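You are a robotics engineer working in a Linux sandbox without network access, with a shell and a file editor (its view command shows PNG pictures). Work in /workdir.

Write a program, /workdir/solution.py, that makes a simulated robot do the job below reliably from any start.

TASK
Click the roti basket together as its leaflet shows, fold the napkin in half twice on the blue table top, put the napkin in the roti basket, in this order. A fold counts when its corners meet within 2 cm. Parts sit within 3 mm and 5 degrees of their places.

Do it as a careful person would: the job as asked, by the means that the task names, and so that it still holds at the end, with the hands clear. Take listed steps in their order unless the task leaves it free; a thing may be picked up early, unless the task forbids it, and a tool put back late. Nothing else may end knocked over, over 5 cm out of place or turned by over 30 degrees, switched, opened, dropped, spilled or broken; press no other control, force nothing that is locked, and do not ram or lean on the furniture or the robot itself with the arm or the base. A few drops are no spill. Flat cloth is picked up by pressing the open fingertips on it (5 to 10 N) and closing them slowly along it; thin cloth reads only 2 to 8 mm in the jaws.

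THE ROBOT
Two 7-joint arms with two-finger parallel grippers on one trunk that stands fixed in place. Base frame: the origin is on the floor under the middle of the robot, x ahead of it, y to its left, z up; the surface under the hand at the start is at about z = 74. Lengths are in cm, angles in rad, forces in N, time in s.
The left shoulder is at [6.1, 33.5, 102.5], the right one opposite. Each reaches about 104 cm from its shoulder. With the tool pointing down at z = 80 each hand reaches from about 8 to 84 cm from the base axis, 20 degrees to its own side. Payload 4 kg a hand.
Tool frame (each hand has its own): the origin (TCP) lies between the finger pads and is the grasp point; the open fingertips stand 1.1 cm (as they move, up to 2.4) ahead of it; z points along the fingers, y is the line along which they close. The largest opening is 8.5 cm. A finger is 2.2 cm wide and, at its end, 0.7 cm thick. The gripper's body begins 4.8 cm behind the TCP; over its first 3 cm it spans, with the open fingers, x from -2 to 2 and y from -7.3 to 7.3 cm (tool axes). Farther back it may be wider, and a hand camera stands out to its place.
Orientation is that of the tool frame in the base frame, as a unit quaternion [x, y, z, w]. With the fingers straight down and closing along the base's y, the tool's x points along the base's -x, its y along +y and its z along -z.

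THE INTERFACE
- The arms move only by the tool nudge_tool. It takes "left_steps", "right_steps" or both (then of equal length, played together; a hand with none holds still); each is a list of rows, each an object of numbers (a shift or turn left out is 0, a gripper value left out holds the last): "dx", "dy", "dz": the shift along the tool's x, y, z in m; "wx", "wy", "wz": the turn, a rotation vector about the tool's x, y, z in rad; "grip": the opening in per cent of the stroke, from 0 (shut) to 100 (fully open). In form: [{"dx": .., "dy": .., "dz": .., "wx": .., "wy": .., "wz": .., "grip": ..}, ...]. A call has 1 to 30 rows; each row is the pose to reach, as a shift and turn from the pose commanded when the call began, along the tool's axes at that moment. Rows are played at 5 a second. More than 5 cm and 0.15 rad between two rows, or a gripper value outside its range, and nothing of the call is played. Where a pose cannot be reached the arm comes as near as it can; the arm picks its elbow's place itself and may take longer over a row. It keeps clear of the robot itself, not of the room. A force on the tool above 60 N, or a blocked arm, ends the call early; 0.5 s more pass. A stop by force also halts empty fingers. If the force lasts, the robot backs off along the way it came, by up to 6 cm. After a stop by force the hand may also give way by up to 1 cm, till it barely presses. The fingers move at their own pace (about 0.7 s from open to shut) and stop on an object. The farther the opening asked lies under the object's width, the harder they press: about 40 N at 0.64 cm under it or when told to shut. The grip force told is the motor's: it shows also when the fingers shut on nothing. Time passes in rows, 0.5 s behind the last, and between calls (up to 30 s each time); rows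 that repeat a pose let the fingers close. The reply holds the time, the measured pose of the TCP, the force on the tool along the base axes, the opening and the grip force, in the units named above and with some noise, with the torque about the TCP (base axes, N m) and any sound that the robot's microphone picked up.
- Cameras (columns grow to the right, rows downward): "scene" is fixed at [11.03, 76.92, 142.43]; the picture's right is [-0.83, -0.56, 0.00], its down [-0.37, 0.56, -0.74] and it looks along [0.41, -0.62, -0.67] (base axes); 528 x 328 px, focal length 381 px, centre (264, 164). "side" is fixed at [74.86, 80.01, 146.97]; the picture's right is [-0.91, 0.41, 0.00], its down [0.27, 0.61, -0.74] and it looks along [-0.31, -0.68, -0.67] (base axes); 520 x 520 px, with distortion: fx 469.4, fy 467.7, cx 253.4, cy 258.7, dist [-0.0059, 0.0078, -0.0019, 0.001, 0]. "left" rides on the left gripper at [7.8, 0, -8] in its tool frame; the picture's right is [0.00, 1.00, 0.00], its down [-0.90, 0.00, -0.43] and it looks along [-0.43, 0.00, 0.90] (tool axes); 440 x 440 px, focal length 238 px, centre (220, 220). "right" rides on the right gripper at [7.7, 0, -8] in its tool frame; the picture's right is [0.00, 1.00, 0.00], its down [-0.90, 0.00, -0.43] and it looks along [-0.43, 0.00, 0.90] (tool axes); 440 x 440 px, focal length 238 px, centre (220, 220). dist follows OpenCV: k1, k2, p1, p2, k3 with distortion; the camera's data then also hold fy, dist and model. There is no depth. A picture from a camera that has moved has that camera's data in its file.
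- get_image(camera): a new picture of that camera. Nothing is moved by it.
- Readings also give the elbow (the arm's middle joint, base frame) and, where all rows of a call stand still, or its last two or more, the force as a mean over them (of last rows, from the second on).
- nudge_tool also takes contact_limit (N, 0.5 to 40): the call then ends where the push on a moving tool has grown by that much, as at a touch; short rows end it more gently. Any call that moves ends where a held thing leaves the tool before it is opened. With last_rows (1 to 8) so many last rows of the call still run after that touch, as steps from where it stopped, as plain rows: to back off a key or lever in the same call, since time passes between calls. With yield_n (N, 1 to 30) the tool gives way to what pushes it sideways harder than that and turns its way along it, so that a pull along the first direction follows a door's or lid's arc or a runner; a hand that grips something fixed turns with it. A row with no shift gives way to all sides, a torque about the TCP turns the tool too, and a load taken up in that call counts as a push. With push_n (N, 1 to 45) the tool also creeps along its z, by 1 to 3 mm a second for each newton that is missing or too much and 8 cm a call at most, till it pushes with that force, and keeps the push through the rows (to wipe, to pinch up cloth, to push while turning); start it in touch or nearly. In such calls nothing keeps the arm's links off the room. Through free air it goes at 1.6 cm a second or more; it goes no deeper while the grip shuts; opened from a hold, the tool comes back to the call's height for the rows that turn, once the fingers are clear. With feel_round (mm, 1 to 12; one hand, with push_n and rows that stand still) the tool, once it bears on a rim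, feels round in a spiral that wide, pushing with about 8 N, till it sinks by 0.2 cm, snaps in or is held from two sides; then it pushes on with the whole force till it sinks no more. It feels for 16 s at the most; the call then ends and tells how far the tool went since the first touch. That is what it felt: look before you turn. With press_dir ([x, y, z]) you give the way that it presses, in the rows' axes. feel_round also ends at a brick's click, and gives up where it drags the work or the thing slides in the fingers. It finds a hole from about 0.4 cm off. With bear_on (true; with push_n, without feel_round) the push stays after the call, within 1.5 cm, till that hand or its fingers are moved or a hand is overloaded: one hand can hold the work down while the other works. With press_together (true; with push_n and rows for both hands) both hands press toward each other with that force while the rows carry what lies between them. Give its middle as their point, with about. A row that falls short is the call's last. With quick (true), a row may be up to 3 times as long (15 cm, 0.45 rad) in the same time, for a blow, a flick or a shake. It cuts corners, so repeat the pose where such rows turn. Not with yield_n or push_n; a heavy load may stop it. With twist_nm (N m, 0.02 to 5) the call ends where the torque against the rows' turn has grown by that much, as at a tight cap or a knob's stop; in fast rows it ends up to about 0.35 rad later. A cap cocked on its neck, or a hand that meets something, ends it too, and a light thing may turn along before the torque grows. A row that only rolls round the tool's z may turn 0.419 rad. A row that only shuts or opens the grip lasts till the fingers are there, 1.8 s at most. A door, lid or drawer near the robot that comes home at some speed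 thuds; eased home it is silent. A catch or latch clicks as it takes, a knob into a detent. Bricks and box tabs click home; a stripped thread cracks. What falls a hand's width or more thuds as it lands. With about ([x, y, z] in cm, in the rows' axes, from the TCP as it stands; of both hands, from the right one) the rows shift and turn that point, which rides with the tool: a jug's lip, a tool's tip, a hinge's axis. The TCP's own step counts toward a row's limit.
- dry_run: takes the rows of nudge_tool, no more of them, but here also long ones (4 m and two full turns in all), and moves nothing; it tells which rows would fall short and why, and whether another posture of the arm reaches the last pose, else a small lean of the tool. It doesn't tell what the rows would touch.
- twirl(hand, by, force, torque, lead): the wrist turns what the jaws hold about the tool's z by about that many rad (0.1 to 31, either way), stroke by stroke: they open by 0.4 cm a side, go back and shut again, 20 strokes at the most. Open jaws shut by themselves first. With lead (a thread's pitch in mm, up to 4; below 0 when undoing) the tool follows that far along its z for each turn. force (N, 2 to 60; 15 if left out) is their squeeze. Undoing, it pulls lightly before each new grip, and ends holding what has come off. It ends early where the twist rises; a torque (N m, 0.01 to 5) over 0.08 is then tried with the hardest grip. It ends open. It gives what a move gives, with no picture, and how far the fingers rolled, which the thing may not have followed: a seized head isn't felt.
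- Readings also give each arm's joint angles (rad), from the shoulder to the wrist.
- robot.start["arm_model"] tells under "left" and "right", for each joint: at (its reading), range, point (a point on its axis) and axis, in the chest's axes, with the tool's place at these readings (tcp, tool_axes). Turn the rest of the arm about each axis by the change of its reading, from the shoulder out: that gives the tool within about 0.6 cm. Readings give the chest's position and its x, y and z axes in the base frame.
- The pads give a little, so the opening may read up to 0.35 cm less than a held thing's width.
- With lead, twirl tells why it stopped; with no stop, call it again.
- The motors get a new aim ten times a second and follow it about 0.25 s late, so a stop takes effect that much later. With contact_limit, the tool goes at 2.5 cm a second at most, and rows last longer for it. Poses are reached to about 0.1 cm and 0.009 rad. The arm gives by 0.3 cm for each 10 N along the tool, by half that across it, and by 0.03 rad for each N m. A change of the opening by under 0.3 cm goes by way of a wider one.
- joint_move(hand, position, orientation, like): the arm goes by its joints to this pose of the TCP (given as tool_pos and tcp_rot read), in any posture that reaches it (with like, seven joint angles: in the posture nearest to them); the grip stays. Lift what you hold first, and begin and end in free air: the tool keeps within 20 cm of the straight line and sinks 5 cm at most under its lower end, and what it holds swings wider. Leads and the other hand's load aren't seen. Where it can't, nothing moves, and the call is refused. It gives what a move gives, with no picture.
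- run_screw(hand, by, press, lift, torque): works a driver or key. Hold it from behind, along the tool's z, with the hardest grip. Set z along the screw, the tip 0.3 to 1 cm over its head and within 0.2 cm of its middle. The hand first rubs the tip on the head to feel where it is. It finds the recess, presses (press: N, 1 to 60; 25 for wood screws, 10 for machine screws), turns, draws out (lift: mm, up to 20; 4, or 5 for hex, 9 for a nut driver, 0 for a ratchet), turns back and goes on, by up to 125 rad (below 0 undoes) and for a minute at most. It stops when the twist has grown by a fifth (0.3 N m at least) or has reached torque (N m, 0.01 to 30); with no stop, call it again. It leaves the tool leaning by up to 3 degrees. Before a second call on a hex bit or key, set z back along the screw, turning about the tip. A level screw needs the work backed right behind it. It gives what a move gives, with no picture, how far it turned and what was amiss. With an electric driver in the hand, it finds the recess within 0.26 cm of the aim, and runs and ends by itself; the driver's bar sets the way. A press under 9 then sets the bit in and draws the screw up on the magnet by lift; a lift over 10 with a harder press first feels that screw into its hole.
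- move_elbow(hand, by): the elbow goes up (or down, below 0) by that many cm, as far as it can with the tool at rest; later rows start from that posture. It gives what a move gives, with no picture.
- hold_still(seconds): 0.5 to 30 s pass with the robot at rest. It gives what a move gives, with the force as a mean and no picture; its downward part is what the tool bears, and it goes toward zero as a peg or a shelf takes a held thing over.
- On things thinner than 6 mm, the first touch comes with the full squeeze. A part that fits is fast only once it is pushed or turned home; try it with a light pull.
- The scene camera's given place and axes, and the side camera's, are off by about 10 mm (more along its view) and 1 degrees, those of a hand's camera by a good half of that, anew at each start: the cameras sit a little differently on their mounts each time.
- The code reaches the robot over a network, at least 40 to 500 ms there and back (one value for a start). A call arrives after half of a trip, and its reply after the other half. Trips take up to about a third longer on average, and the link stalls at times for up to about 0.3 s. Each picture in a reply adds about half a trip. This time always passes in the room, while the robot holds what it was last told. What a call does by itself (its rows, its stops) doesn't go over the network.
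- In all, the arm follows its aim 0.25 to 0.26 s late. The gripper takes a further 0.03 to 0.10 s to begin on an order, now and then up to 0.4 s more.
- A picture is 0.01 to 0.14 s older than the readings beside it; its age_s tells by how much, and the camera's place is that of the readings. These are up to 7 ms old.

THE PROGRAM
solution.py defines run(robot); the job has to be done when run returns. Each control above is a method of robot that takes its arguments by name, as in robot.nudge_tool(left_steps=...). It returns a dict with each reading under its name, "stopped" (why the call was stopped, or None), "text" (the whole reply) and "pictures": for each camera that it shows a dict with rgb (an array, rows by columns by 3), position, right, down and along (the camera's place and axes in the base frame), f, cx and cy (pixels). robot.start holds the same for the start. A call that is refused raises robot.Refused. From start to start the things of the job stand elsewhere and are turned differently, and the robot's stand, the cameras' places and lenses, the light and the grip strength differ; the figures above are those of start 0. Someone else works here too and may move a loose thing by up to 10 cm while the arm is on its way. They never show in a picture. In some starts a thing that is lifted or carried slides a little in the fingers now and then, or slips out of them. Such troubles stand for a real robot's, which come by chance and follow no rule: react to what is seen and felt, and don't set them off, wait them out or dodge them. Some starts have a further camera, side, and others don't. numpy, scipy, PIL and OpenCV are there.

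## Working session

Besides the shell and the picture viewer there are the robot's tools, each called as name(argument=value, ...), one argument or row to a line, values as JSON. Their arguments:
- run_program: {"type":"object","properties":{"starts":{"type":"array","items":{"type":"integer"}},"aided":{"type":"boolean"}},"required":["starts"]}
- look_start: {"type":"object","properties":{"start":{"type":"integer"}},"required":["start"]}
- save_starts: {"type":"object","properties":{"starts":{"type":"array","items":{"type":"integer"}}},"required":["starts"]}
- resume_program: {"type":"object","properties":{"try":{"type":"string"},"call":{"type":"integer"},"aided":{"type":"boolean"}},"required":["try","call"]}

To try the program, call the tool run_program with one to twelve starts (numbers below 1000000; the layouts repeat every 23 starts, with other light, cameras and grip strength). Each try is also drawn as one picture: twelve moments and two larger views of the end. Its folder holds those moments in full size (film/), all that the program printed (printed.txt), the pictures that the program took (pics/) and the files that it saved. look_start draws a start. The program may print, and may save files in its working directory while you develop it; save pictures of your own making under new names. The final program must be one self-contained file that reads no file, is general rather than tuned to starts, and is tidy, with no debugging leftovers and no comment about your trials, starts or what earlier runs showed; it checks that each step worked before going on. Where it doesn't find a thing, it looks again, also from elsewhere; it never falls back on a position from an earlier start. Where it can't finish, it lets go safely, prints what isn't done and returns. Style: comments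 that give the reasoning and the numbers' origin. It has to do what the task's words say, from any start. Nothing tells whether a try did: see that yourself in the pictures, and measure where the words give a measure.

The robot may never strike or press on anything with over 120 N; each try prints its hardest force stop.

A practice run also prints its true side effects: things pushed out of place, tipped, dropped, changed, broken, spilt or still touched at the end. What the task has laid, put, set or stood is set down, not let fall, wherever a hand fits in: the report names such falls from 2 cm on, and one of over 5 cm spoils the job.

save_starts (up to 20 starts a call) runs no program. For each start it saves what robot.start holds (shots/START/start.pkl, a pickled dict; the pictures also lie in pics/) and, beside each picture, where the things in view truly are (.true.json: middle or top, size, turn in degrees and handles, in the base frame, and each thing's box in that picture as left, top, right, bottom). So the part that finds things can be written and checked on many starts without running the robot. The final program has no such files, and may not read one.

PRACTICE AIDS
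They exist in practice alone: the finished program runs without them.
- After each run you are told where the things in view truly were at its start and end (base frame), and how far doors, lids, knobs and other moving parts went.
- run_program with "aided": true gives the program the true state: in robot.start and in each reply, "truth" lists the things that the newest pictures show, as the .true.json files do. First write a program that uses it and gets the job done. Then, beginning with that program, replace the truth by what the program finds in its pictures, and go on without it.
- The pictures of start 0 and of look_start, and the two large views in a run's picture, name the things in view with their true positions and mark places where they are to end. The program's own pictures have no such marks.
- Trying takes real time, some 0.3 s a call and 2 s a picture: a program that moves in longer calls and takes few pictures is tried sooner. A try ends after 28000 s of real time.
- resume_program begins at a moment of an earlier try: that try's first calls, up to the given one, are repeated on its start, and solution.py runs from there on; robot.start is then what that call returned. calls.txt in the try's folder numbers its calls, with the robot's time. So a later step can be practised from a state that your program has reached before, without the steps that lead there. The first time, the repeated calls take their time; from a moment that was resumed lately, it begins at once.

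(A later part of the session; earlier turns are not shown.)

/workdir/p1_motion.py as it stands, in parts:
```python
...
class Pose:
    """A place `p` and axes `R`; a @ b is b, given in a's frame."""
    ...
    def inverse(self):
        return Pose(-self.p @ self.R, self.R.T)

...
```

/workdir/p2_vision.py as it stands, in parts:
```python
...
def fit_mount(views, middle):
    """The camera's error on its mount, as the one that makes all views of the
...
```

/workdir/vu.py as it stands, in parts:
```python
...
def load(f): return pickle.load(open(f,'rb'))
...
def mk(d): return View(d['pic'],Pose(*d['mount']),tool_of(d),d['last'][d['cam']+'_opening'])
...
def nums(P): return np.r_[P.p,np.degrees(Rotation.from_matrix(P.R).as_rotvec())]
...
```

run_program(
  starts=[400,401,402,403,404,405,406,407,408,409,410,411],
  aided=true,
)

```text
start 400: the program ran to its end; ended at 83 s after 40 calls; force stops 0; side effects: none; picture: runs/052_start400/film.png
truly, at the start (base frame, cm): roti basket middle [65.6, -40.2, 76.2], turned -69.0 degrees; steam grid middle [55.5, 14.2, 74.8], turned -90.0 degrees; steam grid middle [56.9, 32.6, 74.8], turned -33.0 degrees; basket handle middle [73.0, 28.8, 77.2], turned -90.0 degrees; rim trim middle [45.9, -37.3, 74.6], turned -79.0 degrees; basket handle middle [73.0, 21.8, 77.2], turned -90.0 degrees; rim trim middle [81.3, -12.4, 74.6], turned 81.0 degrees; napkin middle [62.6, -7.8, 74.0], its own corners [[46.3, 7.2, 74.1], [47.6, -23.0, 74.1], [78.0, -22.3, 74.2], [76.6, 8.0, 74.1]], 100% lying open; blue table top top [75.0, -11.7, 74.0], turned -90.0 degrees; roti basket top [65.6, -40.2, 75.2], turned -69.0 degrees
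truly, at the end (base frame, cm): roti basket middle [65.6, -40.2, 76.2], turned -69.0 degrees; steam grid middle [55.5, 14.2, 74.8], turned -90.0 degrees; steam grid middle [56.9, 32.6, 74.8], turned -33.0 degrees; basket handle middle [73.0, 28.8, 77.2], turned -90.0 degrees; rim trim middle [45.9, -37.3, 74.6], turned -79.0 degrees; basket handle middle [73.0, 21.8, 77.2], turned -90.0 degrees; rim trim middle [81.3, -12.4, 74.6], turned 81.0 degrees; napkin middle [62.6, -7.8, 74.0], its own corners [[46.3, 7.2, 74.1], [47.6, -23.0, 74.1], [78.0, -22.3, 74.2], [76.6, 8.0, 74.1]], 100% lying open; blue table top top [75.0, -11.7, 74.0], turned -90.0 degrees; roti basket top [65.6, -40.2, 75.2], turned -69.0 degrees

start 401: the program ran to its end; ended at 623 s after 308 calls; force stops 0; side effects: none; picture: runs/052_start401/film.png
truly, at the start (base frame, cm): roti basket middle [48.5, -32.1, 76.2], turned 89.0 degrees; steam grid middle [37.8, 23.8, 74.8], turned 72.0 degrees; steam grid middle [41.8, 43.4, 74.8], turned -140.0 degrees; basket handle middle [58.0, 33.7, 77.2], turned -90.0 degrees; rim trim middle [29.6, -37.1, 74.6], turned 109.0 degrees; basket handle middle [58.0, 26.8, 77.2], turned -90.0 degrees; rim trim middle [64.4, -38.9, 74.6], turned 78.0 degrees; napkin middle [47.6, -2.8, 74.0], its own corners [[31.3, 12.2, 74.1], [32.6, -18.1, 74.1], [63.0, -17.3, 74.2], [61.6, 12.9, 74.1]], 100% lying open; blue table top top [60.0, -6.7, 74.0], turned -90.0 degrees; roti basket top [48.5, -32.1, 75.2], turned 89.0 degrees; roti basket leaflet middle [76.1, -2.9, 87.3], turned -90.0 degrees
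truly, at the end (base frame, cm): roti basket middle [53.5, -35.0, 76.2], turned 41.0 degrees; steam grid middle [49.6, -38.3, 75.2], turned 40.0 degrees; steam grid middle [57.3, -31.7, 75.2], turned 41.0 degrees; basket handle middle [61.8, -27.9, 80.0], turned 40.0 degrees; rim trim middle [46.9, -27.3, 78.3], turned 40.0 degrees; basket handle middle [45.2, -42.1, 80.0], turned -140.0 degrees; rim trim middle [60.1, -42.7, 78.3], turned 41.0 degrees; napkin middle [53.2, -36.5, 76.0], its own corners [[51.5, -26.1, 75.3], [50.3, -27.2, 75.9], [49.2, -27.2, 75.3], [51.2, -26.8, 75.6]], 26% lying open; blue table top top [60.0, -6.7, 74.0], turned -90.0 degrees; roti basket top [53.5, -35.0, 75.2], turned 41.0 degrees

start 402: the program ran to its end; ended at 657 s after 336 calls; force stops 0; side effects: none; picture: runs/052_start402/film.png
truly, at the start (base frame, cm): roti basket middle [56.5, -42.2, 76.2], turned -90.0 degrees; steam grid middle [50.4, 16.7, 74.8], turned -67.0 degrees; steam grid middle [47.5, 33.9, 74.8], turned 103.0 degrees; basket handle middle [68.0, 23.8, 77.2], turned -90.0 degrees; rim trim middle [40.4, -42.8, 74.6], turned 113.0 degrees; basket handle middle [68.0, 16.8, 77.2], turned -90.0 degrees; rim trim middle [77.5, -39.5, 74.6], turned -149.0 degrees; napkin middle [57.1, -10.3, 74.0], its own corners [[40.1, 3.9, 74.1], [42.9, -26.2, 74.1], [73.1, -24.0, 74.2], [70.4, 6.2, 74.1]], 100% lying open; blue table top top [70.0, -16.7, 74.0], turned -90.0 degrees; roti basket top [56.5, -42.2, 75.2], turned -90.0 degrees
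truly, at the end (base frame, cm): roti basket middle [57.3, -42.8, 76.2], turned -140.0 degrees; steam grid middle [53.4, -46.1, 75.2], turned -140.0 degrees; steam grid middle [61.1, -39.6, 75.2], turned 41.0 degrees; basket handle middle [49.0, -49.9, 80.0], turned 40.0 degrees; rim trim middle [50.8, -35.1, 78.3], turned 40.0 degrees; basket handle middle [65.6, -35.7, 80.0], turned -139.0 degrees; rim trim middle [63.9, -50.5, 78.3], turned -140.0 degrees; napkin middle [56.8, -44.2, 76.0], its own corners [[53.9, -34.1, 75.3], [53.7, -34.8, 75.7], [53.3, -34.8, 75.4], [53.5, -35.0, 75.3]], 25% lying open; blue table top top [70.0, -16.7, 74.0], turned -90.0 degrees; roti basket top [57.3, -42.8, 75.2], turned -140.0 degrees

start 403: the program ran to its end; ended at 928 s after 557 calls; force stops 0; side effects: none; picture: runs/052_start403/film.png
truly, at the start (base frame, cm): roti basket middle [46.4, -38.0, 76.2], turned -88.0 degrees; steam grid middle [44.6, 21.8, 74.8], turned -89.0 degrees; steam grid middle [47.0, 40.4, 74.8], turned 30.0 degrees; basket handle middle [63.0, 28.8, 77.2], turned -90.0 degrees; rim trim middle [32.2, -18.4, 74.6], turned -92.0 degrees; basket handle middle [63.0, 21.8, 77.2], turned -90.0 degrees; rim trim middle [73.0, -46.6, 74.6], turned 46.0 degrees; napkin middle [52.6, -7.8, 74.0], its own corners [[36.3, 7.2, 74.1], [37.6, -23.0, 74.1], [68.0, -22.3, 74.2], [66.6, 8.0, 74.1]], 100% lying open; blue table top top [65.0, -11.7, 74.0], turned -90.0 degrees; roti basket top [46.4, -38.0, 75.2], turned -88.0 degrees
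truly, at the end (base frame, cm): roti basket middle [54.9, -40.0, 76.2], turned -140.0 degrees; steam grid middle [51.0, -43.2, 75.2], turned -140.0 degrees; steam grid middle [58.6, -36.8, 75.4], turned 39.0 degrees; basket handle middle [46.5, -47.0, 80.0], turned -140.0 degrees; rim trim middle [61.4, -47.8, 78.3], turned -140.0 degrees; basket handle middle [63.2, -33.0, 80.0], turned -140.0 degrees; rim trim middle [73.0, -46.6, 74.6], turned 46.0 degrees; napkin middle [53.8, -41.7, 76.1], its own corners [[51.4, -31.8, 75.5], [50.4, -32.3, 76.2], [49.5, -32.4, 75.7], [51.1, -32.3, 75.7]], 26% lying open; blue table top top [65.0, -11.7, 74.0], turned -90.0 degrees; roti basket top [54.9, -40.0, 75.2], turned -140.0 degrees

start 404: the program ran to its end; ended at 655 s after 369 calls; force stops 0; side effects: none; picture: runs/052_start404/film.png
truly, at the start (base frame, cm): roti basket middle [61.6, -43.2, 76.2], turned -90.0 degrees; steam grid middle [53.5, 12.7, 74.8], turned 65.0 degrees; steam grid middle [59.5, 35.1, 74.8], turned -88.0 degrees; basket handle middle [73.0, 23.8, 77.2], turned -90.0 degrees; rim trim middle [44.2, -43.7, 74.6], turned -81.0 degrees; basket handle middle [73.0, 16.8, 77.2], turned -90.0 degrees; rim trim middle [85.9, -35.1, 74.6], turned -85.0 degrees; napkin middle [62.6, -12.8, 74.0], its own corners [[46.3, 2.2, 74.1], [47.6, -28.0, 74.1], [78.0, -27.3, 74.2], [76.6, 3.0, 74.1]], 100% lying open; blue table top top [75.0, -16.7, 74.0], turned -90.0 degrees; roti basket top [61.6, -43.2, 75.2], turned -90.0 degrees
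truly, at the end (base frame, cm): roti basket middle [62.5, -44.8, 76.2], turned -140.0 degrees; steam grid middle [58.5, -48.2, 75.2], turned 40.0 degrees; steam grid middle [66.4, -41.4, 75.2], turned -140.0 degrees; basket handle middle [70.8, -37.8, 80.0], turned -140.0 degrees; rim trim middle [55.9, -37.0, 78.3], turned -140.0 degrees; basket handle middle [54.1, -51.8, 80.0], turned 40.0 degrees; rim trim middle [69.0, -52.6, 78.3], turned -140.0 degrees; napkin middle [62.0, -46.6, 76.0], its own corners [[59.3, -36.6, 75.3], [59.3, -37.1, 75.7], [58.7, -37.1, 75.4], [59.1, -37.3, 75.4]], 26% lying open; blue table top top [75.0, -16.7, 74.0], turned -90.0 degrees; roti basket top [62.5, -44.8, 75.2], turned -140.0 degrees

start 405: the program ran to its end; ended at 794 s after 461 calls; force stops 0; side effects: none; picture: runs/052_start405/film.png
truly, at the start (base frame, cm): roti basket middle [54.9, -37.8, 76.2], turned -91.0 degrees; steam grid middle [49.6, 18.0, 74.8], turned -91.0 degrees; steam grid middle [44.6, 41.9, 74.8], turned 164.0 degrees; basket handle middle [68.0, 33.7, 77.2], turned -90.0 degrees; rim trim middle [40.0, -38.3, 74.6], turned 99.0 degrees; basket handle middle [68.0, 26.8, 77.2], turned -90.0 degrees; rim trim middle [76.6, -38.0, 74.6], turned 167.0 degrees; napkin middle [57.6, -2.8, 74.0], its own corners [[41.3, 12.2, 74.1], [42.6, -18.1, 74.1], [73.0, -17.3, 74.2], [71.6, 12.9, 74.1]], 100% lying open; blue table top top [70.0, -6.7, 74.0], turned -90.0 degrees; roti basket top [54.9, -37.8, 75.2], turned -91.0 degrees
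truly, at the end (base frame, cm): roti basket middle [55.5, -34.0, 76.2], turned -140.0 degrees; steam grid middle [51.7, -37.3, 75.2], turned -141.0 degrees; steam grid middle [59.4, -30.7, 75.2], turned 40.0 degrees; basket handle middle [63.9, -27.0, 80.0], turned -140.0 degrees; rim trim middle [62.0, -41.8, 78.3], turned 40.0 degrees; basket handle middle [47.1, -41.0, 80.0], turned 40.0 degrees; rim trim middle [56.4, -33.9, 75.8], turned 89.0 degrees; napkin middle [55.3, -35.3, 76.4], its own corners [[53.9, -25.0, 75.5], [53.7, -25.6, 76.1], [53.2, -25.3, 75.4], [53.5, -25.6, 75.5]], 26% lying open; blue table top top [70.0, -6.7, 74.0], turned -90.0 degrees; roti basket top [55.5, -34.0, 75.2], turned -140.0 degrees

start 406: the program ran to its end; ended at 2820 s after 1594 calls; force stops 0; side effects: rb handle1 on the floor; picture: runs/052_start406/film.png
truly, at the start (base frame, cm): roti basket middle [49.7, -37.9, 76.2], turned 80.0 degrees; steam grid middle [42.2, 23.5, 74.8], turned -92.0 degrees; steam grid middle [53.6, 42.8, 74.8], turned 76.0 degrees; basket handle middle [63.0, 33.8, 77.2], turned -90.0 degrees; rim trim middle [34.3, -39.1, 74.6], turned -83.0 degrees; basket handle middle [63.0, 26.8, 77.2], turned -90.0 degrees; rim trim middle [68.8, -33.6, 74.6], turned 103.0 degrees; napkin middle [52.8, -1.0, 74.0], its own corners [[36.4, 14.0, 74.1], [37.8, -16.2, 74.1], [68.2, -15.4, 74.2], [66.8, 14.8, 74.1]], 100% lying open; blue table top top [65.0, -6.7, 74.0], turned -90.0 degrees; roti basket top [49.7, -37.9, 75.2], turned 80.0 degrees
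truly, at the end (base frame, cm): roti basket middle [55.4, -31.5, 76.2], turned 42.0 degrees; steam grid middle [51.6, -34.8, 75.2], turned -139.0 degrees; steam grid middle [59.2, -27.9, 75.2], turned -138.0 degrees; basket handle middle [63.0, 33.8, 77.2], turned -90.0 degrees; rim trim middle [62.2, -39.1, 78.3], turned -138.0 degrees; basket handle middle [-51.7, -27.5, 0.6], turned -145.0 degrees; rim trim middle [48.7, -23.9, 78.3], turned 42.0 degrees; napkin middle [55.8, -33.2, 76.0], its own corners [[54.8, -23.2, 75.6], [53.2, -23.4, 75.8], [52.9, -23.3, 75.4], [54.5, -23.8, 75.6]], 26% lying open; blue table top top [65.0, -6.7, 74.0], turned -90.0 degrees; roti basket top [55.4, -31.5, 75.2], turned 42.0 degrees

start 407: the program ran to its end; ended at 752 s after 352 calls; force stops 0; side effects: none; picture: runs/052_start407/film.png
truly, at the start (base frame, cm): roti basket middle [56.0, -35.3, 76.2], turned -90.0 degrees; steam grid middle [49.5, 22.1, 74.8], turned -84.0 degrees; steam grid middle [51.3, 40.9, 74.8], turned -135.0 degrees; basket handle middle [68.0, 33.7, 77.2], turned -90.0 degrees; rim trim middle [42.8, -43.4, 74.6], turned 87.0 degrees; basket handle middle [68.0, 26.8, 77.2], turned -90.0 degrees; rim trim middle [85.1, -36.3, 74.6], turned -23.0 degrees; napkin middle [54.3, -2.8, 74.0], its own corners [[40.0, 14.2, 74.1], [37.4, -15.9, 74.1], [67.6, -19.1, 74.2], [70.2, 11.0, 74.1]], 100% lying open; blue table top top [70.0, -6.7, 74.0], turned -90.0 degrees; roti basket top [56.0, -35.3, 75.2], turned -90.0 degrees
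truly, at the end (base frame, cm): roti basket middle [55.4, -35.9, 76.2], turned -140.0 degrees; steam grid middle [51.6, -39.3, 75.2], turned -139.0 degrees; steam grid middle [59.2, -32.7, 75.2], turned -140.0 degrees; basket handle middle [63.8, -28.9, 80.0], turned -140.0 degrees; rim trim middle [48.9, -28.1, 78.3], turned 40.0 degrees; basket handle middle [47.1, -42.9, 80.0], turned -140.0 degrees; rim trim middle [62.0, -43.6, 78.3], turned -140.0 degrees; napkin middle [55.2, -38.0, 75.9], its own corners [[53.1, -27.9, 75.3], [52.5, -28.3, 75.7], [50.4, -29.1, 75.3], [52.8, -28.5, 75.5]], 26% lying open; blue table top top [70.0, -6.7, 74.0], turned -90.0 degrees; roti basket top [55.4, -35.9, 75.2], turned -140.0 degrees

start 408: the program ran to its end; ended at 931 s after 540 calls; force stops 0; side effects: none; picture: runs/052_start408/film.png
truly, at the start (base frame, cm): roti basket middle [62.8, -40.4, 76.2], turned -89.0 degrees; steam grid middle [52.7, 16.9, 74.8], turned 87.0 degrees; steam grid middle [52.9, 37.1, 74.8], turned 21.0 degrees; basket handle middle [73.0, 28.8, 77.2], turned -90.0 degrees; rim trim middle [47.6, -39.9, 74.6], turned -76.0 degrees; basket handle middle [73.0, 21.8, 77.2], turned -90.0 degrees; rim trim middle [85.8, -35.4, 74.6], turned 163.0 degrees; napkin middle [62.6, -7.8, 74.0], its own corners [[46.3, 7.2, 74.1], [47.6, -23.0, 74.1], [78.0, -22.3, 74.2], [76.6, 8.0, 74.1]], 100% lying open; blue table top top [75.0, -11.7, 74.0], turned -90.0 degrees; roti basket top [62.8, -40.4, 75.2], turned -89.0 degrees
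truly, at the end (base frame, cm): roti basket middle [60.5, -38.9, 76.2], turned -140.0 degrees; steam grid middle [56.7, -42.1, 75.2], turned 41.0 degrees; steam grid middle [64.3, -35.4, 75.2], turned 41.0 degrees; basket handle middle [68.8, -31.8, 80.0], turned -140.0 degrees; rim trim middle [53.9, -31.1, 78.3], turned -140.0 degrees; basket handle middle [52.2, -45.9, 80.0], turned 41.0 degrees; rim trim middle [67.1, -46.6, 78.3], turned 40.0 degrees; napkin middle [60.8, -41.0, 75.9], its own corners [[61.0, -30.2, 76.0], [57.8, -31.6, 75.6], [57.3, -31.9, 75.3], [60.4, -30.7, 76.1]], 28% lying open; blue table top top [75.0, -11.7, 74.0], turned -90.0 degrees; roti basket top [60.5, -38.9, 75.2], turned -140.0 degrees

start 409: the program ran to its end; ended at 800 s after 438 calls; force stops 0; side effects: none; picture: runs/052_start409/film.png
truly, at the start (base frame, cm): roti basket middle [49.6, -45.3, 76.2], turned -8.0 degrees; steam grid middle [56.3, 13.6, 74.8], turned 91.0 degrees; steam grid middle [38.7, 33.2, 74.8], turned -67.0 degrees; basket handle middle [58.0, 28.8, 77.2], turned -90.0 degrees; rim trim middle [31.9, -39.0, 74.6], turned 79.0 degrees; basket handle middle [58.0, 21.8, 77.2], turned -90.0 degrees; rim trim middle [69.2, -44.2, 74.6], turned -96.0 degrees; napkin middle [47.6, -7.8, 74.0], its own corners [[31.3, 7.2, 74.1], [32.6, -23.0, 74.1], [63.0, -22.3, 74.2], [61.6, 8.0, 74.1]], 100% lying open; blue table top top [60.0, -11.7, 74.0], turned -90.0 degrees; roti basket top [49.6, -45.3, 75.2], turned -8.0 degrees
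truly, at the end (base frame, cm): roti basket middle [54.3, -39.4, 76.2], turned 40.0 degrees; steam grid middle [50.3, -42.6, 75.2], turned 40.0 degrees; steam grid middle [58.2, -36.2, 75.2], turned -140.0 degrees; basket handle middle [45.9, -46.4, 80.0], turned -141.0 degrees; rim trim middle [47.8, -31.6, 78.3], turned -140.0 degrees; basket handle middle [62.7, -32.5, 80.0], turned 39.0 degrees; rim trim middle [60.7, -47.3, 78.3], turned 40.0 degrees; napkin middle [55.0, -40.7, 76.1], its own corners [[55.8, -30.0, 75.3], [54.3, -31.1, 76.0], [54.2, -31.0, 75.8], [54.7, -30.9, 75.9]], 26% lying open; blue table top top [60.0, -11.7, 74.0], turned -90.0 degrees; roti basket top [54.3, -39.4, 75.2], turned 40.0 degrees

start 410: the program ran to its end; ended at 954 s after 462 calls; force stops 0; side effects: none; picture: runs/052_start410/film.png
truly, at the start (base frame, cm): roti basket middle [57.4, -40.6, 76.2], turned -91.0 degrees; steam grid middle [47.0, 16.4, 74.8], turned -97.0 degrees; steam grid middle [53.0, 35.0, 74.8], turned 16.0 degrees; basket handle middle [68.0, 28.7, 77.2], turned -90.0 degrees; rim trim middle [42.7, -36.6, 74.6], turned -90.0 degrees; basket handle middle [68.0, 21.8, 77.2], turned -90.0 degrees; rim trim middle [58.7, -25.5, 74.6], turned -7.0 degrees; napkin middle [57.6, -7.8, 74.0], its own corners [[41.3, 7.2, 74.1], [42.6, -23.1, 74.1], [73.0, -22.3, 74.2], [71.6, 7.9, 74.1]], 100% lying open; blue table top top [70.0, -11.7, 74.0], turned -90.0 degrees; roti basket top [57.4, -40.6, 75.2], turned -91.0 degrees; roti basket leaflet middle [85.8, -3.3, 87.3], turned -96.0 degrees
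truly, at the end (base frame, cm): roti basket middle [57.1, -39.2, 76.2], turned -140.0 degrees; steam grid middle [53.2, -42.6, 75.2], turned -140.0 degrees; steam grid middle [61.0, -35.9, 75.2], turned 40.0 degrees; basket handle middle [48.8, -46.3, 80.0], turned 40.0 degrees; rim trim middle [63.6, -46.9, 78.3], turned -140.0 degrees; basket handle middle [65.4, -32.2, 80.0], turned 41.0 degrees; rim trim middle [53.8, -33.1, 75.8], turned -130.0 degrees; napkin middle [56.7, -40.9, 76.0], its own corners [[55.8, -30.6, 77.2], [55.6, -31.3, 77.2], [55.1, -31.4, 77.4], [55.3, -31.4, 77.2]], 27% lying open; blue table top top [70.0, -11.7, 74.0], turned -90.0 degrees; roti basket top [57.1, -39.2, 75.2], turned -140.0 degrees

start 411: the program ran to its end; ended at 1105 s after 594 calls; force stops 0; side effects: none; picture: runs/052_start411/film.png
truly, at the start (base frame, cm): roti basket middle [46.3, -36.4, 76.2], turned -83.0 degrees; steam grid middle [38.9, 26.3, 74.8], turned -77.0 degrees; steam grid middle [37.8, 41.6, 74.8], turned -80.0 degrees; basket handle middle [58.0, 38.8, 77.2], turned -90.0 degrees; rim trim middle [34.5, -16.3, 74.6], turned 13.0 degrees; basket handle middle [58.0, 31.8, 77.2], turned -90.0 degrees; rim trim middle [71.0, -29.8, 74.6], turned 99.0 degrees; napkin middle [47.6, 2.2, 74.0], its own corners [[31.2, 17.2, 74.1], [32.6, -13.0, 74.1], [63.0, -12.3, 74.2], [61.6, 18.0, 74.1]], 100% lying open; blue table top top [60.0, -1.7, 74.0], turned -90.0 degrees; roti basket top [46.3, -36.4, 75.2], turned -83.0 degrees; roti basket leaflet middle [81.3, 2.7, 87.3], turned -86.0 degrees
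truly, at the end (base frame, cm): roti basket middle [52.4, -28.4, 76.2], turned -141.0 degrees; steam grid middle [48.4, -31.5, 75.2], turned -141.0 degrees; steam grid middle [56.2, -25.2, 75.2], turned -141.0 degrees; basket handle middle [60.8, -21.6, 80.0], turned -141.0 degrees; rim trim middle [58.7, -36.3, 78.3], turned 39.0 degrees; basket handle middle [43.9, -35.2, 80.0], turned -141.0 degrees; rim trim middle [46.0, -20.5, 78.3], turned 39.0 degrees; napkin middle [53.1, -29.2, 76.0], its own corners [[53.5, -18.3, 75.3], [52.3, -20.0, 75.8], [51.6, -19.5, 75.4], [52.9, -19.0, 75.5]], 27% lying open; blue table top top [60.0, -1.7, 74.0], turned -90.0 degrees; roti basket top [52.4, -28.4, 75.2], turned -141.0 degrees
```

```bash
cd /workdir; cat > F <<'EOF'
#!/bin/sh
# F RUN starts: recovery summary
r=$1; shift; [ -z "$1" ] && set -- $(ls -d runs/${r}_start* | sed 's/.*start//' | sort -n)
for s in "$@"; do echo "# $s"; grep -h '^FAIL\|^FORCED\|looking again\|^== lying\|fallen3\|RES.*NO\|felt\|^Stopped' runs/${r}_start$s/log.txt | sed 's/np.float64//g; s/; looking again//; s/  */ /g' | cut -c1-${W:-120} | head -${N:-30}; done
EOF
chmod +x F; tail -20 runs/052_start400/log.txt | cut -c1-200; ./F 052 401 402 404 407 409
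```

```text
Traceback (most recent call last):
  File "solution.py", line 2076, in run
    try: st()
         ~~^^
  File "solution.py", line 2075, in <lambda>
    for st in (scene.first_look,lambda:A.install(GRIDS),lambda:A.install(TRIMS),lambda:A.move_basket(places(scene)[1]),lambda:A.install(HANDLES),lambda:(F.fold(places(scene)[0]),F.put_in())):
                                                                                                                                                                ~~~~~~^^^^^^^
  File "solution.py", line 1908, in places
    y = min(8 - 0.8 * (x - 39), scene.loose[HOLDER][0].p[1] - 19)
                                ~~~~~~~~~~~~~~~~~~~^^^
IndexError: list index out of range
FAIL list index out of range
NAP end 82.2 [[46.3, 7.2, 74.1], [47.6, -23.0, 74.1], [78.0, -22.3, 74.2], [76.6, 8.0, 74.1]] top 74.2 d [30.31 30.41 30.23 30.33 43.3  42.45] op [8.53, 8.5]
FINAL grid [10.07 49.36 -0.4 ] -21 0
FINAL grid [17.97 66.03 -0.4 ] 36 0
FINAL trim [-9.77 -7.22 -3.7 ] -10 0
FINAL trim [-20.33  14.49  -3.7 ] -30 0
FINAL handle [31.64 50.87 -2.8 ] -21 0
FINAL handle [29.13 44.33 -2.8 ] -21 0
DONE 82.2
# 401
FORCED grid 0.58
forced slip
 028 fallen3 grid at [45. 6.] [(0.75, [45.3, 6.2, 74.8], 61, 4)] [([48.4, -37.5, 75.2], 88.0, 0), ([45.4, 6.3, 74.9], 15
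 felt [-0.19 0. -0.14]
FORCED trim 0.88
forced slip
 046 fallen3 trim at [ 34. -36.] [(0.98, [33.8, -35.1, 75.0], 94, 1)] [([34.1, -35.2, 74.6], 94.0, 0), ([58.7, -32.4, 78
 felt [ 0.03 -0. -0.14]
FORCED handle 0.62
forced slip
 067 fallen3 handle at [60. 0.] [(0.77, [59.8, 0.3, 74.9], -144, 0)] [([59.8, 0.3, 74.6], 35.0, 91), ([45.3, -42.1, 80.0
== lying left t 408 cost 0.33 at [59.8 0.3 74.9] -144 cam -144 lean 0 direct True
 felt [ 0.05 -0. 0.12]
 felt [0.07 0.07 0.06]
# 402
FORCED grid 1.03
forced slip
 023 fallen3 grid at [ 57. -44.] [(0.86, [56.5, -44.0, 75.1], -1, 4)] [([56.5, -44.0, 75.5], -91.0, 3), ([47.5, 33.9, 74
 felt [-0.16 -0.06 -0.36]
a trim is not where it was
 043 fallen3 trim at [ 40. -46.] [(1.0, [39.2, -45.5, 75.0], 113, 1)] [([39.1, -45.5, 74.6], 112.0, 0), ([77.5, -39.5, 7
 felt [-0.01 0.01 -0.13]
FORCED trim 0.72
forced slip
 049 fallen3 trim at [ 42. -47.] [(1.0, [42.0, -45.5, 75.2], 100, 0)] [([41.9, -45.6, 74.6], 99.0, 0), ([77.5, -39.5, 74
 felt [-0.01 -0.11 -0.06]
FORCED handle 0.21
forced slip
 076 fallen3 handle at [65. 12.] [(0.95, [65.3, 11.8, 74.9], -124, 3)] [([65.4, 11.7, 74.8], -102.0, 88), ([65.6, -35.7,
== lying left t 454 cost 0.36 at [65.3 11.8 74.9] -124 cam -124 lean 0 direct True
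 felt [-0.03 0.08 0.14]
 felt [-0.06 0.06 0.08]
# 404
FORCED grid 0.8
forced slip
 023 fallen3 grid at [ 59. -28.] [(0.74, [58.9, -28.4, 77.0], 178, 33)] [([59.2, -28.3, 77.1], 88.0, 33), ([59.5, 35.1, 
 felt [ 0.06 0.22 -0.05]
a grid is not where it was
 034 fallen3 grid at [52. 39.] [(0.88, [51.8, 39.5, 74.7], 0, 0)] [([61.7, -48.5, 75.2], 90.0, 0), ([52.0, 39.5, 74.8], 
 felt [-0.01 -0.03 -0.02]
FORCED trim 0.86
forced slip
 049 fallen3 trim at [ 47. -46.] [(0.99, [46.9, -44.9, 75.2], 88, 1)] [([46.9, -44.9, 74.6], -92.0, 0), ([85.9, -35.1, 7
 felt [ 0.11 -0.05 0.02]
FORCED handle 0.45
forced slip
 073 fallen3 handle at [ 64. -11.] [(0.74, [63.6, -11.3, 74.9], -110, 2)] [([73.0, 23.8, 77.2], -90.0, 0), ([63.7, -11.3
== lying right t 413 cost 0.13 at [ 63.6 -11.3 74.9] -110 cam 70 lean 0 direct False
 felt [0.12 0.21 0.07]
== lying left t 441 cost 0.65 at [ 48. -14.8 74.8] 90 cam 90 lean 0 direct True
 felt [ 0.03 0.13 -0.09]
 felt [ 0.03 -0. 0.01]
# 407
FORCED grid 0.69
forced slip
 022 fallen3 grid at [ 54. -17.] [(0.75, [53.6, -16.8, 74.6], 4, 2)] [([53.8, -16.7, 74.9], -87.0, 0), ([51.3, 40.9, 74.
 felt [-0. -0.15 -0.35]
FORCED trim 0.59
forced slip
 046 fallen3 trim at [ 40. -45.] [(0.98, [40.2, -47.1, 75.0], 91, 11)] [([40.2, -46.5, 74.6], 91.0, 0), ([85.1, -36.3, 7
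 felt [ 0.06 -0.17 -0.49]
FORCED handle 0.73
forced slip
 067 fallen3 handle at [ 50. -18.] [(0.82, [49.8, -17.9, 74.7], 109, 1)] [([68.0, 33.7, 77.2], -90.0, 0), ([49.9, -17.9,
== lying right t 453 cost 0.02 at [ 49.8 -17.9 74.7] 109 cam 109 lean 0 direct False
 felt [-0.03 -0.08 -0.03]
== lying left t 482 cost 0.41 at [48. -5.7 74.8] 90 cam 90 lean 0 direct True
 felt [ 0.01 -0.04 0.04]
 felt [-0. -0. -0.02]
# 409
FORCED grid 0.75
it slipped out of the fingers
 029 fallen3 grid at [ 54. -24.] [(0.82, [54.4, -24.5, 74.5], 118, 1)] [([54.6, -24.5, 74.9], 28.0, 0), ([38.7, 33.2, 74
 felt [ 0.09 0.04 -0.35]
FORCED trim 1.03
forced slip
 047 fallen3 trim at [ 55. -34.] [(0.96, [52.6, -33.3, 75.4], 168, 0)] [([52.7, -33.3, 74.6], 168.0, 0), ([69.2, -44.2, 
 felt [ 0.04 -0.04 -0.32]
a trim is not where it was
 055 fallen3 trim at [ 68. -31.] [(0.95, [66.4, -31.0, 75.3], 0, 0)] [([66.4, -31.0, 74.6], 180.0, 0), ([69.2, -44.2, 74
 felt [-0.01 0.1 0.09]
FORCED handle 0.11
forced slip
 076 fallen3 handle at [56. 23.] [(0.8, [56.2, 22.7, 75.1], -96, 3)] [([58.0, 28.8, 77.2], -90.0, 0), ([56.2, 22.8, 75.0
== lying left t 429 cost 0.27 at [56.2 22.7 75.1] -96 cam -96 lean 0 direct True
 felt [ 0.07 0.21 -1.03]
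the fingers missed the handle
 081 fallen3 handle at [56. 23.] [(0.83, [55.9, 22.6, 75.1], -98, 5)] [([58.0, 28.8, 77.2], -90.0, 0), ([55.9, 22.7, 75.
== lying left t 457 cost 0.25 at [55.9 22.6 75.1] -98 cam -98 lean 0 direct True
 felt [ 0.04 0. -1.04]
the fingers missed the handle
 086 fallen3 handle at [57. 23.] [(0.77, [56.5, 22.5, 75.1], -99, 4)] [([58.0, 28.8, 77.2], -90.0, 0), ([56.5, 22.6, 75.
== lying left t 485 cost 0.27 at [56.5 22.5 75.1] -99 cam -99 lean 0 direct True
 felt [-0.01 0.01 -1.13]
the fingers missed the handle
 091 fallen3 handle at [56. 22.] [(0.81, [56.2, 22.3, 75.1], -102, 4)] [([58.0, 28.8, 77.2], -90.0, 0), ([56.2, 22.4, 75
== lying left t 513 cost 0.27 at [56.2 22.3 75.1] -102 cam -102 lean 0 direct True
 felt [-0.06 0.1 -1.05]
the fingers missed the handle
 096 fallen3 handle at [56. 22.] [(0.81, [55.9, 22.3, 75.0], -103, 6)] [([58.0, 28.8, 77.2], -90.0, 0), ([55.9, 22.4, 75
```

```bash
cd /workdir && grep -v '^  File\|^    [a-z~^]\|^Trace' runs/052_start400/log.txt | head -24 | cut -c1-220; W=170 N=22 ./F 052 403 405 410
```

```text
   003 sight napkin [(0.96, [62.6, -7.9], 3), (0.51, [102.2, -20.8], 84)]
   009 sight napkin [(0.98, [62.9, -7.7], 3), (0.51, [101.9, -20.9], 87)]
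   015 sight napkin [(0.97, [62.5, -7.9], 3), (0.52, [101.5, -21.1], 87)]
         ~~^^
                                                            ~^^^^^^^^^^^^^^
                       ~~~^^^^^^^^
<run_path>.Trouble: the left hand's camera could not be calibrated
FAIL the left hand's camera could not be calibrated
         ~~^^
                                       ~~~~~~~~~^^^^^^^
                                  ~~~~~~~~~~~^^^^^^^^^^^^^
                                                            ~^^^^^^^^^^^^^^
           ~~~^^^^^^^^^^^^^^
           ~~~~~^^^
IndexError: list index out of range
FAIL list index out of range
         ~~^^
                                                               ~~~~~~~~~^^^^^^^
                                  ~~~~~~~~~~~^^^^^^^^^^^^^
                                                            ~^^^^^^^^^^^^^^
           ~~~^^^^^^^^^^^^^^
           ~~~~~^^^
IndexError: list index out of range
FAIL list index out of range
# 403
FORCED at seat grid
forced slip
 024 fallen3 grid at [ 46. -43.] [(0.81, [46.4, -42.6, 74.9], 2, 2)] [([46.5, -42.6, 75.4], -88.0, 2), ([47.0, 40.4, 74.8], 30.0, 0)]
 felt [ 0.03 -0.1 -0.34]
FORCED at seat trim
forced slip
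 047 fallen3 trim at [ 57. -38.] [] [([56.5, -37.8, 78.4], -89.0, 0), ([73.0, -46.6, 74.6], 46.0, 0)]
 050 fallen3 trim at [ 47. -23.] [] [([56.5, -37.8, 78.4], -89.0, 0), ([73.0, -46.6, 74.6], 46.0, 0)]
 054 fallen3 trim at [ 51. -37.] [] [([56.5, -37.8, 78.4], -89.0, 0), ([73.0, -46.6, 74.6], 46.0, 0)]
 057 fallen3 trim at [ 46. -23.] [] [([56.5, -37.8, 78.4], -89.0, 0), ([73.0, -46.6, 74.6], 46.0, 0)]
 061 fallen3 trim at [ 16. -16.] [] [([56.5, -37.8, 78.4], -89.0, 0), ([73.0, -46.6, 74.6], 46.0, 0)]
 064 fallen3 trim at [ 21. -28.] [] [([56.5, -37.8, 78.4], -89.0, 0), ([73.0, -46.6, 74.6], 46.0, 0)]
 068 fallen3 trim at [ 56. -38.] [(0.88, [57.1, -38.0, 75.6], 91, 1)] [([56.5, -37.8, 78.4], -89.0, 0), ([73.0, -46.6, 74.6], 46.0, 0)]
 felt [-0.01 -0.07 -0.21]
the fingers missed the trim
 076 fallen3 trim at [ 52. -40.] [(0.79, [52.8, -38.0, 77.3], 91, 1)] [([52.4, -37.9, 78.3], -89.0, 0), ([73.0, -46.6, 74.6], 46.0, 0)]
 felt [-0.01 -0.24 -2.29]
the fingers were stopped short of a trim
 081 fallen3 trim at [ 53. -39.] [] [([52.4, -37.9, 78.3], -89.0, 0), ([73.0, -46.6, 74.6], 46.0, 0)]
 084 fallen3 trim at [ 47. -23.] [] [([52.4, -37.9, 78.3], -89.0, 0), ([73.0, -46.6, 74.6], 46.0, 0)]
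 088 fallen3 trim at [ 27. -21.] [] [([52.4, -37.9, 78.3], -89.0, 0), ([73.0, -46.6, 74.6], 46.0, 0)]
 091 fallen3 trim at [ 23. -36.] [] [([52.4, -37.9, 78.3], -89.0, 0), ([73.0, -46.6, 74.6], 46.0, 0)]
# 405
FORCED at seat grid
forced slip
 039 fallen3 grid at [ 55. -34.] [(0.8, [54.8, -33.6, 75.0], 178, 5), (0.78, [49.9, -38.8, 75.6], 89, 3)] [([54.8, -43.1, 75.2], -92.0, 0), ([55.0, -33.7, 75.4], 88.0, 2)
 felt [ 0.14 -0.01 -0.25]
FORCED trim 0.65
forced slip
 057 fallen3 trim at [ 31. -51.] [] [([65.0, -38.2, 78.3], 89.0, 0), ([55.4, -37.2, 75.8], 138.0, 180)]
 061 fallen3 trim at [ 81. -25.] [] [([65.0, -38.2, 78.3], 89.0, 0), ([55.4, -37.2, 75.8], 138.0, 180)]
 064 fallen3 trim at [ 65. -19.] [] [([65.0, -38.2, 78.3], 89.0, 0), ([55.4, -37.2, 75.8], 138.0, 180)]
 068 fallen3 trim at [ 36. -32.] [] [([65.0, -38.2, 78.3], 89.0, 0), ([55.4, -37.2, 75.8], 138.0, 180)]
 071 fallen3 trim at [ 35. -61.] [] [([65.0, -38.2, 78.3], 89.0, 0), ([55.4, -37.2, 75.8], 138.0, 180)]
 076 fallen3 trim at [ 33. -11.] [] [([65.0, -38.2, 78.3], 89.0, 0), ([55.4, -37.2, 75.8], 138.0, 180)]
 079 fallen3 trim at [ 51. -18.] [] [([65.0, -38.2, 78.3], 89.0, 0), ([55.4, -37.2, 75.8], 138.0, 180)]
 083 fallen3 trim at [ 72. -12.] [] [([65.0, -38.2, 78.3], 89.0, 0), ([55.4, -37.2, 75.8], 138.0, 180)]
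 086 fallen3 trim at [ 54. -18.] [] [([65.0, -38.2, 78.3], 89.0, 0), ([55.4, -37.2, 75.8], 138.0, 180)]
 090 fallen3 trim at [ 51. -16.] [] [([65.0, -38.2, 78.3], 89.0, 0), ([55.4, -37.2, 75.8], 138.0, 180)]
 094 fallen3 trim at [72. 5.] [] [([65.0, -38.2, 78.3], 89.0, 0), ([55.4, -37.2, 75.8], 138.0, 180)]
 097 fallen3 trim at [ 64. -17.] [] [([65.0, -38.2, 78.3], 89.0, 0), ([55.4, -37.2, 75.8], 138.0, 180)]
 101 fallen3 trim at [30. 40.] [] [([65.0, -38.2, 78.3], 89.0, 0), ([55.4, -37.2, 75.8], 138.0, 180)]
 104 fallen3 trim at [35. 42.] [] [([65.0, -38.2, 78.3], 89.0, 0), ([55.4, -37.2, 75.8], 138.0, 180)]
 108 fallen3 trim at [51. 7.] [] [([65.0, -38.2, 78.3], 89.0, 0), ([55.4, -37.2, 75.8], 138.0, 180)]
 111 fallen3 trim at [67. 28.] [] [([65.0, -38.2, 78.3], 89.0, 0), ([55.4, -37.2, 75.8], 138.0, 180)]
# 410
FORCED at seat grid
forced slip
 024 fallen3 grid at [ 57. -45.] [(0.87, [57.3, -45.2, 74.9], 178, 2)] [([57.5, -45.1, 75.4], -91.0, 2), ([53.0, 35.0, 74.8], 16.0, 0)]
 felt [ 0.07 -0.05 -0.4 ]
FORCED trim 0.78
forced slip
 051 fallen3 trim at [ 49. -37.] [] [([67.4, -40.9, 78.3], -91.0, 0), ([49.4, -37.7, 77.8], -73.0, 34)]
 054 fallen3 trim at [ 52. -23.] [] [([67.4, -40.9, 78.3], -91.0, 0), ([49.4, -37.7, 77.8], -73.0, 34)]
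 058 fallen3 trim at [ 48. -39.] [] [([67.4, -40.9, 78.3], -91.0, 0), ([49.4, -37.7, 77.8], -73.0, 34)]
 061 fallen3 trim at [ 69. -40.] [] [([67.4, -40.9, 78.3], -91.0, 0), ([49.4, -37.7, 77.8], -73.0, 34)]
 065 fallen3 trim at [ 48. -35.] [] [([67.4, -40.9, 78.3], -91.0, 0), ([49.4, -37.7, 77.8], -73.0, 34)]
 068 fallen3 trim at [ 52. -24.] [] [([67.4, -40.9, 78.3], -91.0, 0), ([49.4, -37.7, 77.8], -73.0, 34)]
 072 fallen3 trim at [ 45. -35.] [] [([67.4, -40.9, 78.3], -91.0, 0), ([49.4, -37.7, 77.8], -73.0, 34)]
 075 fallen3 trim at [ 72. -17.] [] [([67.4, -40.9, 78.3], -91.0, 0), ([49.4, -37.7, 77.8], -73.0, 34)]
 079 fallen3 trim at [ 50. -39.] [] [([67.4, -40.9, 78.3], -91.0, 0), ([49.4, -37.7, 77.8], -73.0, 34)]
 083 fallen3 trim at [ 67. -40.] [] [([67.4, -40.9, 78.3], -91.0, 0), ([49.4, -37.7, 77.8], -73.0, 34)]
 087 fallen3 trim at [ 51. -22.] [] [([67.4, -40.9, 78.3], -91.0, 0), ([49.4, -37.7, 77.8], -73.0, 34)]
 091 fallen3 trim at [72. -0.] [] [([67.4, -40.9, 78.3], -91.0, 0), ([49.4, -37.7, 77.8], -73.0, 34)]
 094 fallen3 trim at [ 64. -22.] [] [([67.4, -40.9, 78.3], -91.0, 0), ([49.4, -37.7, 77.8], -73.0, 34)]
 098 fallen3 trim at [36. 29.] [] [([67.4, -40.9, 78.3], -91.0, 0), ([49.4, -37.7, 77.8], -73.0, 34)]
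 102 fallen3 trim at [67. 23.] [] [([67.4, -40.9, 78.3], -91.0, 0), ([49.4, -37.7, 77.8], -73.0, 34)]
 105 fallen3 trim at [71. 3.] [] [([67.4, -40.9, 78.3], -91.0, 0), ([49.4, -37.7, 77.8], -73.0, 34)]
```

```bash
cd /workdir && W=150 N=16 ./F 052 406 408; W=150 N=40 ./F 052 411 409 | cut -c1-130 | grep -v felt | tail -42
```

```text
# 406
FORCED grid 0.59
forced slip
 023 fallen3 grid at [ 45. -13.] [(0.82, [45.4, -13.0, 74.5], 174, 2)] [([45.6, -13.0, 74.9], -96.0, 0), ([53.6, 42.8, 74.8], 76.0, 0)]
 felt [ 0.2 -0.06 -0.27]
a grid is not where it was
 037 fallen3 grid at [47. 27.] [(0.89, [46.7, 27.6, 74.5], 1, 1)] [([48.8, -43.1, 75.2], -100.0, 0), ([46.8, 27.4, 74.8], 91.0, 0)]
 felt [ 0.08 -0.2 -0.25]
FORCED at seat trim
forced slip
 057 fallen3 trim at [ 39. -36.] [(0.93, [39.5, -36.5, 75.3], 80, 2)] [([59.6, -39.7, 78.3], -100.0, 0), ([39.6, -36.2, 78.4], 80.0, 0)]
 felt [0.13 0.09 0.02]
the fingers missed the trim
 065 fallen3 trim at [ 22. -35.] [] [([65.7, -43.1, 78.3], -100.0, 0), ([45.7, -39.6, 78.4], 80.0, 0)]
 068 fallen3 trim at [ 46. -42.] [(0.88, [45.6, -39.7, 78.2], 80, 0)] [([65.7, -43.1, 78.3], -100.0, 0), ([45.7, -39.6, 78.4], 80.0, 0)]
 felt [-0.13 0.07 -1.39]
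the fingers were stopped short of a trim
# 408
FORCED grid 0.67
forced slip
 022 fallen3 grid at [ 59. -18.] [(0.67, [59.1, -17.5, 75.0], 0, 1)] [([59.0, -16.2, 74.9], 90.0, 0), ([52.9, 37.1, 74.8], 21.0, 0)]
 felt [ 0. -0.09 -0.67]
the fingers missed the grid
 027 fallen3 grid at [ 58. -18.] [(0.68, [57.8, -17.5, 75.1], 0, 1)] [([59.0, -16.2, 74.9], 90.0, 0), ([52.9, 37.1, 74.8], 21.0, 0)]
 felt [-0.12 -0.01 -0.66]
the fingers missed the grid
 032 fallen3 grid at [ 59. -18.] [(0.67, [57.7, -17.4, 74.7], 0, 5)] [([59.0, -16.2, 74.9], 90.0, 0), ([52.9, 37.1, 74.8], 21.0, 0)]
 felt [ 0.03 -0.02 -0.91]
the fingers were stopped short of a grid
 037 fallen3 grid at [ 59. -18.] [(0.67, [59.1, -17.5, 75.0], 0, 2)] [([59.0, -16.2, 74.9], 90.0, 0), ([52.9, 37.1, 74.8], 21.0, 0)]
 felt [-0.07 -0.01 -0.71]
the fingers missed the grid
 042 fallen3 grid at [ 58. -18.] [(0.68, [57.7, -17.4, 75.0], 1, 3)] [([59.0, -16.2, 74.9], 90.0, 0), ([52.9, 37.1, 74.8], 21.0, 0)]
 felt [-0.05 -0.02 -0.74]
 077 fallen3 trim at [ 36. -37.] [(0.93, [36.1, -37.7, 77.8], 97, 1)] [([56.6, -35.1, 78.3], 97.0, 0), ([36.4, -37.7, 78.3], 97.0,
the fingers were stopped short of a trim
 082 fallen3 trim at [ 36. -37.] [(0.93, [36.2, -37.9, 77.9], 97, 1)] [([56.6, -35.2, 78.3], 98.0, 0), ([36.5, -37.8, 78.3], 98.0,
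the fingers were stopped short of a trim
 087 fallen3 trim at [ 36. -37.] [(0.93, [36.3, -38.0, 77.8], 97, 1)] [([56.7, -35.2, 78.3], 98.0, 0), ([36.5, -37.9, 78.3], 98.0,
the fingers were stopped short of a trim
 092 fallen3 trim at [ 37. -38.] [(0.93, [36.3, -38.0, 77.8], 97, 1)] [([56.7, -35.2, 78.3], 98.0, 0), ([36.5, -37.9, 78.3], 98.0,
the fingers were stopped short of a trim
 097 fallen3 trim at [ 37. -39.] [(0.93, [36.3, -38.0, 78.0], 98, 1)] [([56.7, -35.2, 78.3], 98.0, 0), ([36.6, -38.0, 78.3], 98.0,
the fingers were stopped short of a trim
 102 fallen3 trim at [ 37. -39.] [(0.92, [36.4, -38.0, 77.7], 98, 1)] [([56.8, -35.2, 78.3], 98.0, 0), ([36.7, -38.0, 78.3], 98.0,
the fingers were stopped short of a trim
 107 fallen3 trim at [ 37. -38.] [(0.92, [36.4, -38.1, 77.7], 98, 1)] [([56.8, -35.3, 78.3], 98.0, 0), ([36.7, -38.1, 78.3], 98.0,
the fingers were stopped short of a trim
# 409
FORCED grid 0.75
it slipped out of the fingers
 029 fallen3 grid at [ 54. -24.] [(0.82, [54.4, -24.5, 74.5], 118, 1)] [([54.6, -24.5, 74.9], 28.0, 0), ([38.7, 33.2, 74.8], -67.0
FORCED trim 1.03
forced slip
 047 fallen3 trim at [ 55. -34.] [(0.96, [52.6, -33.3, 75.4], 168, 0)] [([52.7, -33.3, 74.6], 168.0, 0), ([69.2, -44.2, 74.6], -96
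a trim is not where it was
 055 fallen3 trim at [ 68. -31.] [(0.95, [66.4, -31.0, 75.3], 0, 0)] [([66.4, -31.0, 74.6], 180.0, 0), ([69.2, -44.2, 74.6], -96.0
FORCED handle 0.11
forced slip
 076 fallen3 handle at [56. 23.] [(0.8, [56.2, 22.7, 75.1], -96, 3)] [([58.0, 28.8, 77.2], -90.0, 0), ([56.2, 22.8, 75.0], 122.0, 
== lying left t 429 cost 0.27 at [56.2 22.7 75.1] -96 cam -96 lean 0 direct True
the fingers missed the handle
 081 fallen3 handle at [56. 23.] [(0.83, [55.9, 22.6, 75.1], -98, 5)] [([58.0, 28.8, 77.2], -90.0, 0), ([55.9, 22.7, 75.0], 157.0,
== lying left t 457 cost 0.25 at [55.9 22.6 75.1] -98 cam -98 lean 0 direct True
the fingers missed the handle
 086 fallen3 handle at [57. 23.] [(0.77, [56.5, 22.5, 75.1], -99, 4)] [([58.0, 28.8, 77.2], -90.0, 0), ([56.5, 22.6, 75.0], 119.0,
== lying left t 485 cost 0.27 at [56.5 22.5 75.1] -99 cam -99 lean 0 direct True
the fingers missed the handle
 091 fallen3 handle at [56. 22.] [(0.81, [56.2, 22.3, 75.1], -102, 4)] [([58.0, 28.8, 77.2], -90.0, 0), ([56.2, 22.4, 75.0], 115.0
== lying left t 513 cost 0.27 at [56.2 22.3 75.1] -102 cam -102 lean 0 direct True
the fingers missed the handle
 096 fallen3 handle at [56. 22.] [(0.81, [55.9, 22.3, 75.0], -103, 6)] [([58.0, 28.8, 77.2], -90.0, 0), ([55.9, 22.4, 75.0], 114.0
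== lying left t 540 cost 0.24 at [55.9 22.3 75. ] -103 cam -103 lean 0 direct True
the fingers missed the handle
 101 fallen3 handle at [55. 23.] [(0.81, [55.3, 22.5, 74.9], -106, 14)] [([58.0, 28.8, 77.2], -90.0, 0), ([55.4, 22.5, 74.9], -162
== lying left t 568 cost 0.17 at [55.3 22.5 74.9] -106 cam -106 lean 0 direct True
```

```bash
cd /workdir && cat > t57.py <<'EOF'
from vu import *
fs=sorted(glob.glob('runs/052_start400/*calibrate*.pkl')); ds=[load(f) for f in fs]
cv2.imwrite('v.png',np.vstack([np.hstack([cv2.resize(d['pic']['rgb'][...,::-1],(300,300),interpolation=cv2.INTER_AREA) for d in ds[k:k+5]]) for k in(0,5)]))
import vu
mc=vu.match_checks
def m(views,pairs,middle,slack):
    r=mc(views,pairs,middle,slack); print('  slack',slack,len(r),nums(views[0].told.inverse()@views[0].camera)); return r
vu.match_checks=m
for k in(0,5):
    views=[mk(d) for d in ds[k:k+5]]; print(fit_mount(views,Pose(*ds[k]['loose']['napkin'][0]).p))
EOF
python t57.py; grep -h '^mount' runs/052_start*/log.txt | cut -c1-80
```

```text
  slack 14 531 [0. 0. 0. 0. 0. 0.]
  slack 12 1131 [ 0.15  0.03 -0.1  -0.02  0.15 -0.03]
  slack 6 1060 [ 0.28 -0.01 -0.02 -0.11 -0.07  0.32]
  slack 3 1116 [ 0.23  0.02 -0.05 -0.09  0.09  0.25]
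  slack 14 579 [ 0.   0.  -1.2  0.   0.   0. ]
  slack 12 1131 [ 0.15  0.03 -0.11 -0.02  0.15 -0.02]
  slack 6 1058 [ 0.28 -0.01 -0.02 -0.11 -0.07  0.32]
  slack 3 1116 [ 0.23  0.02 -0.05 -0.09  0.09  0.26]
  slack 14 453 [0.  0.  1.2 0.  0.  0. ]
  slack 12 1131 [ 0.15  0.03 -0.07 -0.03  0.15  0.01]
  slack 6 1058 [ 0.28 -0.01 -0.02 -0.11 -0.07  0.32]
  slack 3 1116 [ 0.23  0.02 -0.05 -0.09  0.09  0.26]
None
  slack 14 498 [0. 0. 0. 0. 0. 0.]
  slack 12 1111 [ 0.11  0.15 -0.34  0.25  0.2   0.1 ]
  slack 6 1125 [ 0.17  0.11 -0.4   0.2   0.12  0.21]
  slack 3 1079 [ 0.16  0.14 -0.38  0.22  0.14  0.27]
  slack 14 536 [ 0.  -0.  -1.2  0.   0.   0. ]
  slack 12 1111 [ 0.11  0.16 -0.35  0.27  0.2   0.09]
  slack 6 1125 [ 0.17  0.12 -0.4   0.2   0.12  0.21]
  slack 3 1079 [ 0.16  0.14 -0.38  0.22  0.14  0.27]
  slack 14 438 [0.  0.  1.2 0.  0.  0. ]
  slack 12 1111 [ 0.11  0.16 -0.35  0.26  0.19  0.11]
  slack 6 1125 [ 0.17  0.12 -0.4   0.2   0.12  0.21]
  slack 3 1079 [ 0.16  0.14 -0.38  0.22  0.14  0.27]
None
mount left [-0.14  0.3  -0.1  -0.02 -0.34 -0.51] 40.7
mount right [ 0.5  -0.14  0.33 -0.09 -0.11 -0.44] 62.8
mount left [-0.9  -0.19 -0.45 -0.43  0.64  0.08] 41.7
mount right [-0.21  0.46 -0.95  0.21  0.55 -0.5 ] 64.0
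mount left [ 0.03  0.   -0.13 -0.09  0.4  -0.39] 38.8
mount right [ 0.    0.81  1.29 -0.17 -0.24  0.1 ] 59.1
mount left [-0.24 -0.12 -0.5   0.03  0.28 -0.09] 38.6
mount right [ 0.35 -0.39 -0.76 -0.12  0.34 -0.33] 60.1
mount left [ 0.01  0.06 -1.03 -0.22 -0.19  0.56] 67.5
mount right [-0.07  0.03 -0.67  0.09  0.27  0.32] 86.4
mount left [-0.5  -0.48 -0.53  0.79 -0.47  0.4 ] 44.3
mount right [-0.03  0.02 -0.84  0.34  0.65 -0.43] 68.2
mount left [-0.49  0.54  0.04  0.66  0.53  0.12] 43.6
mount right [-0.37 -0.18  0.41  0.3  -0.19 -0.55] 67.5
mount left [-0.33  0.17 -0.9   0.63 -0.45  0.52] 39.1
mount right [-0.33  0.36  0.43  0.34  0.2   0.22] 58.6
mount left [ 0.17 -0.51 -0.63  0.14 -0.46  0.42] 70.2
mount right [ 0.63 -0.12 -0.46  0.15 -0.06  0.63] 90.4
mount left [ 0.05  0.22 -1.5  -0.02  0.32 -0.25] 45.7
mount right [-0.09  0.51 -0.2  -0.27 -0.13 -0.62] 69.9
mount left [ 0.32 -0.61  0.17  0.22  0.36 -0.12] 39.3
mount right [ 0.44  0.38 -0.96 -0.3  -0.11 -0.04] 60.1
```

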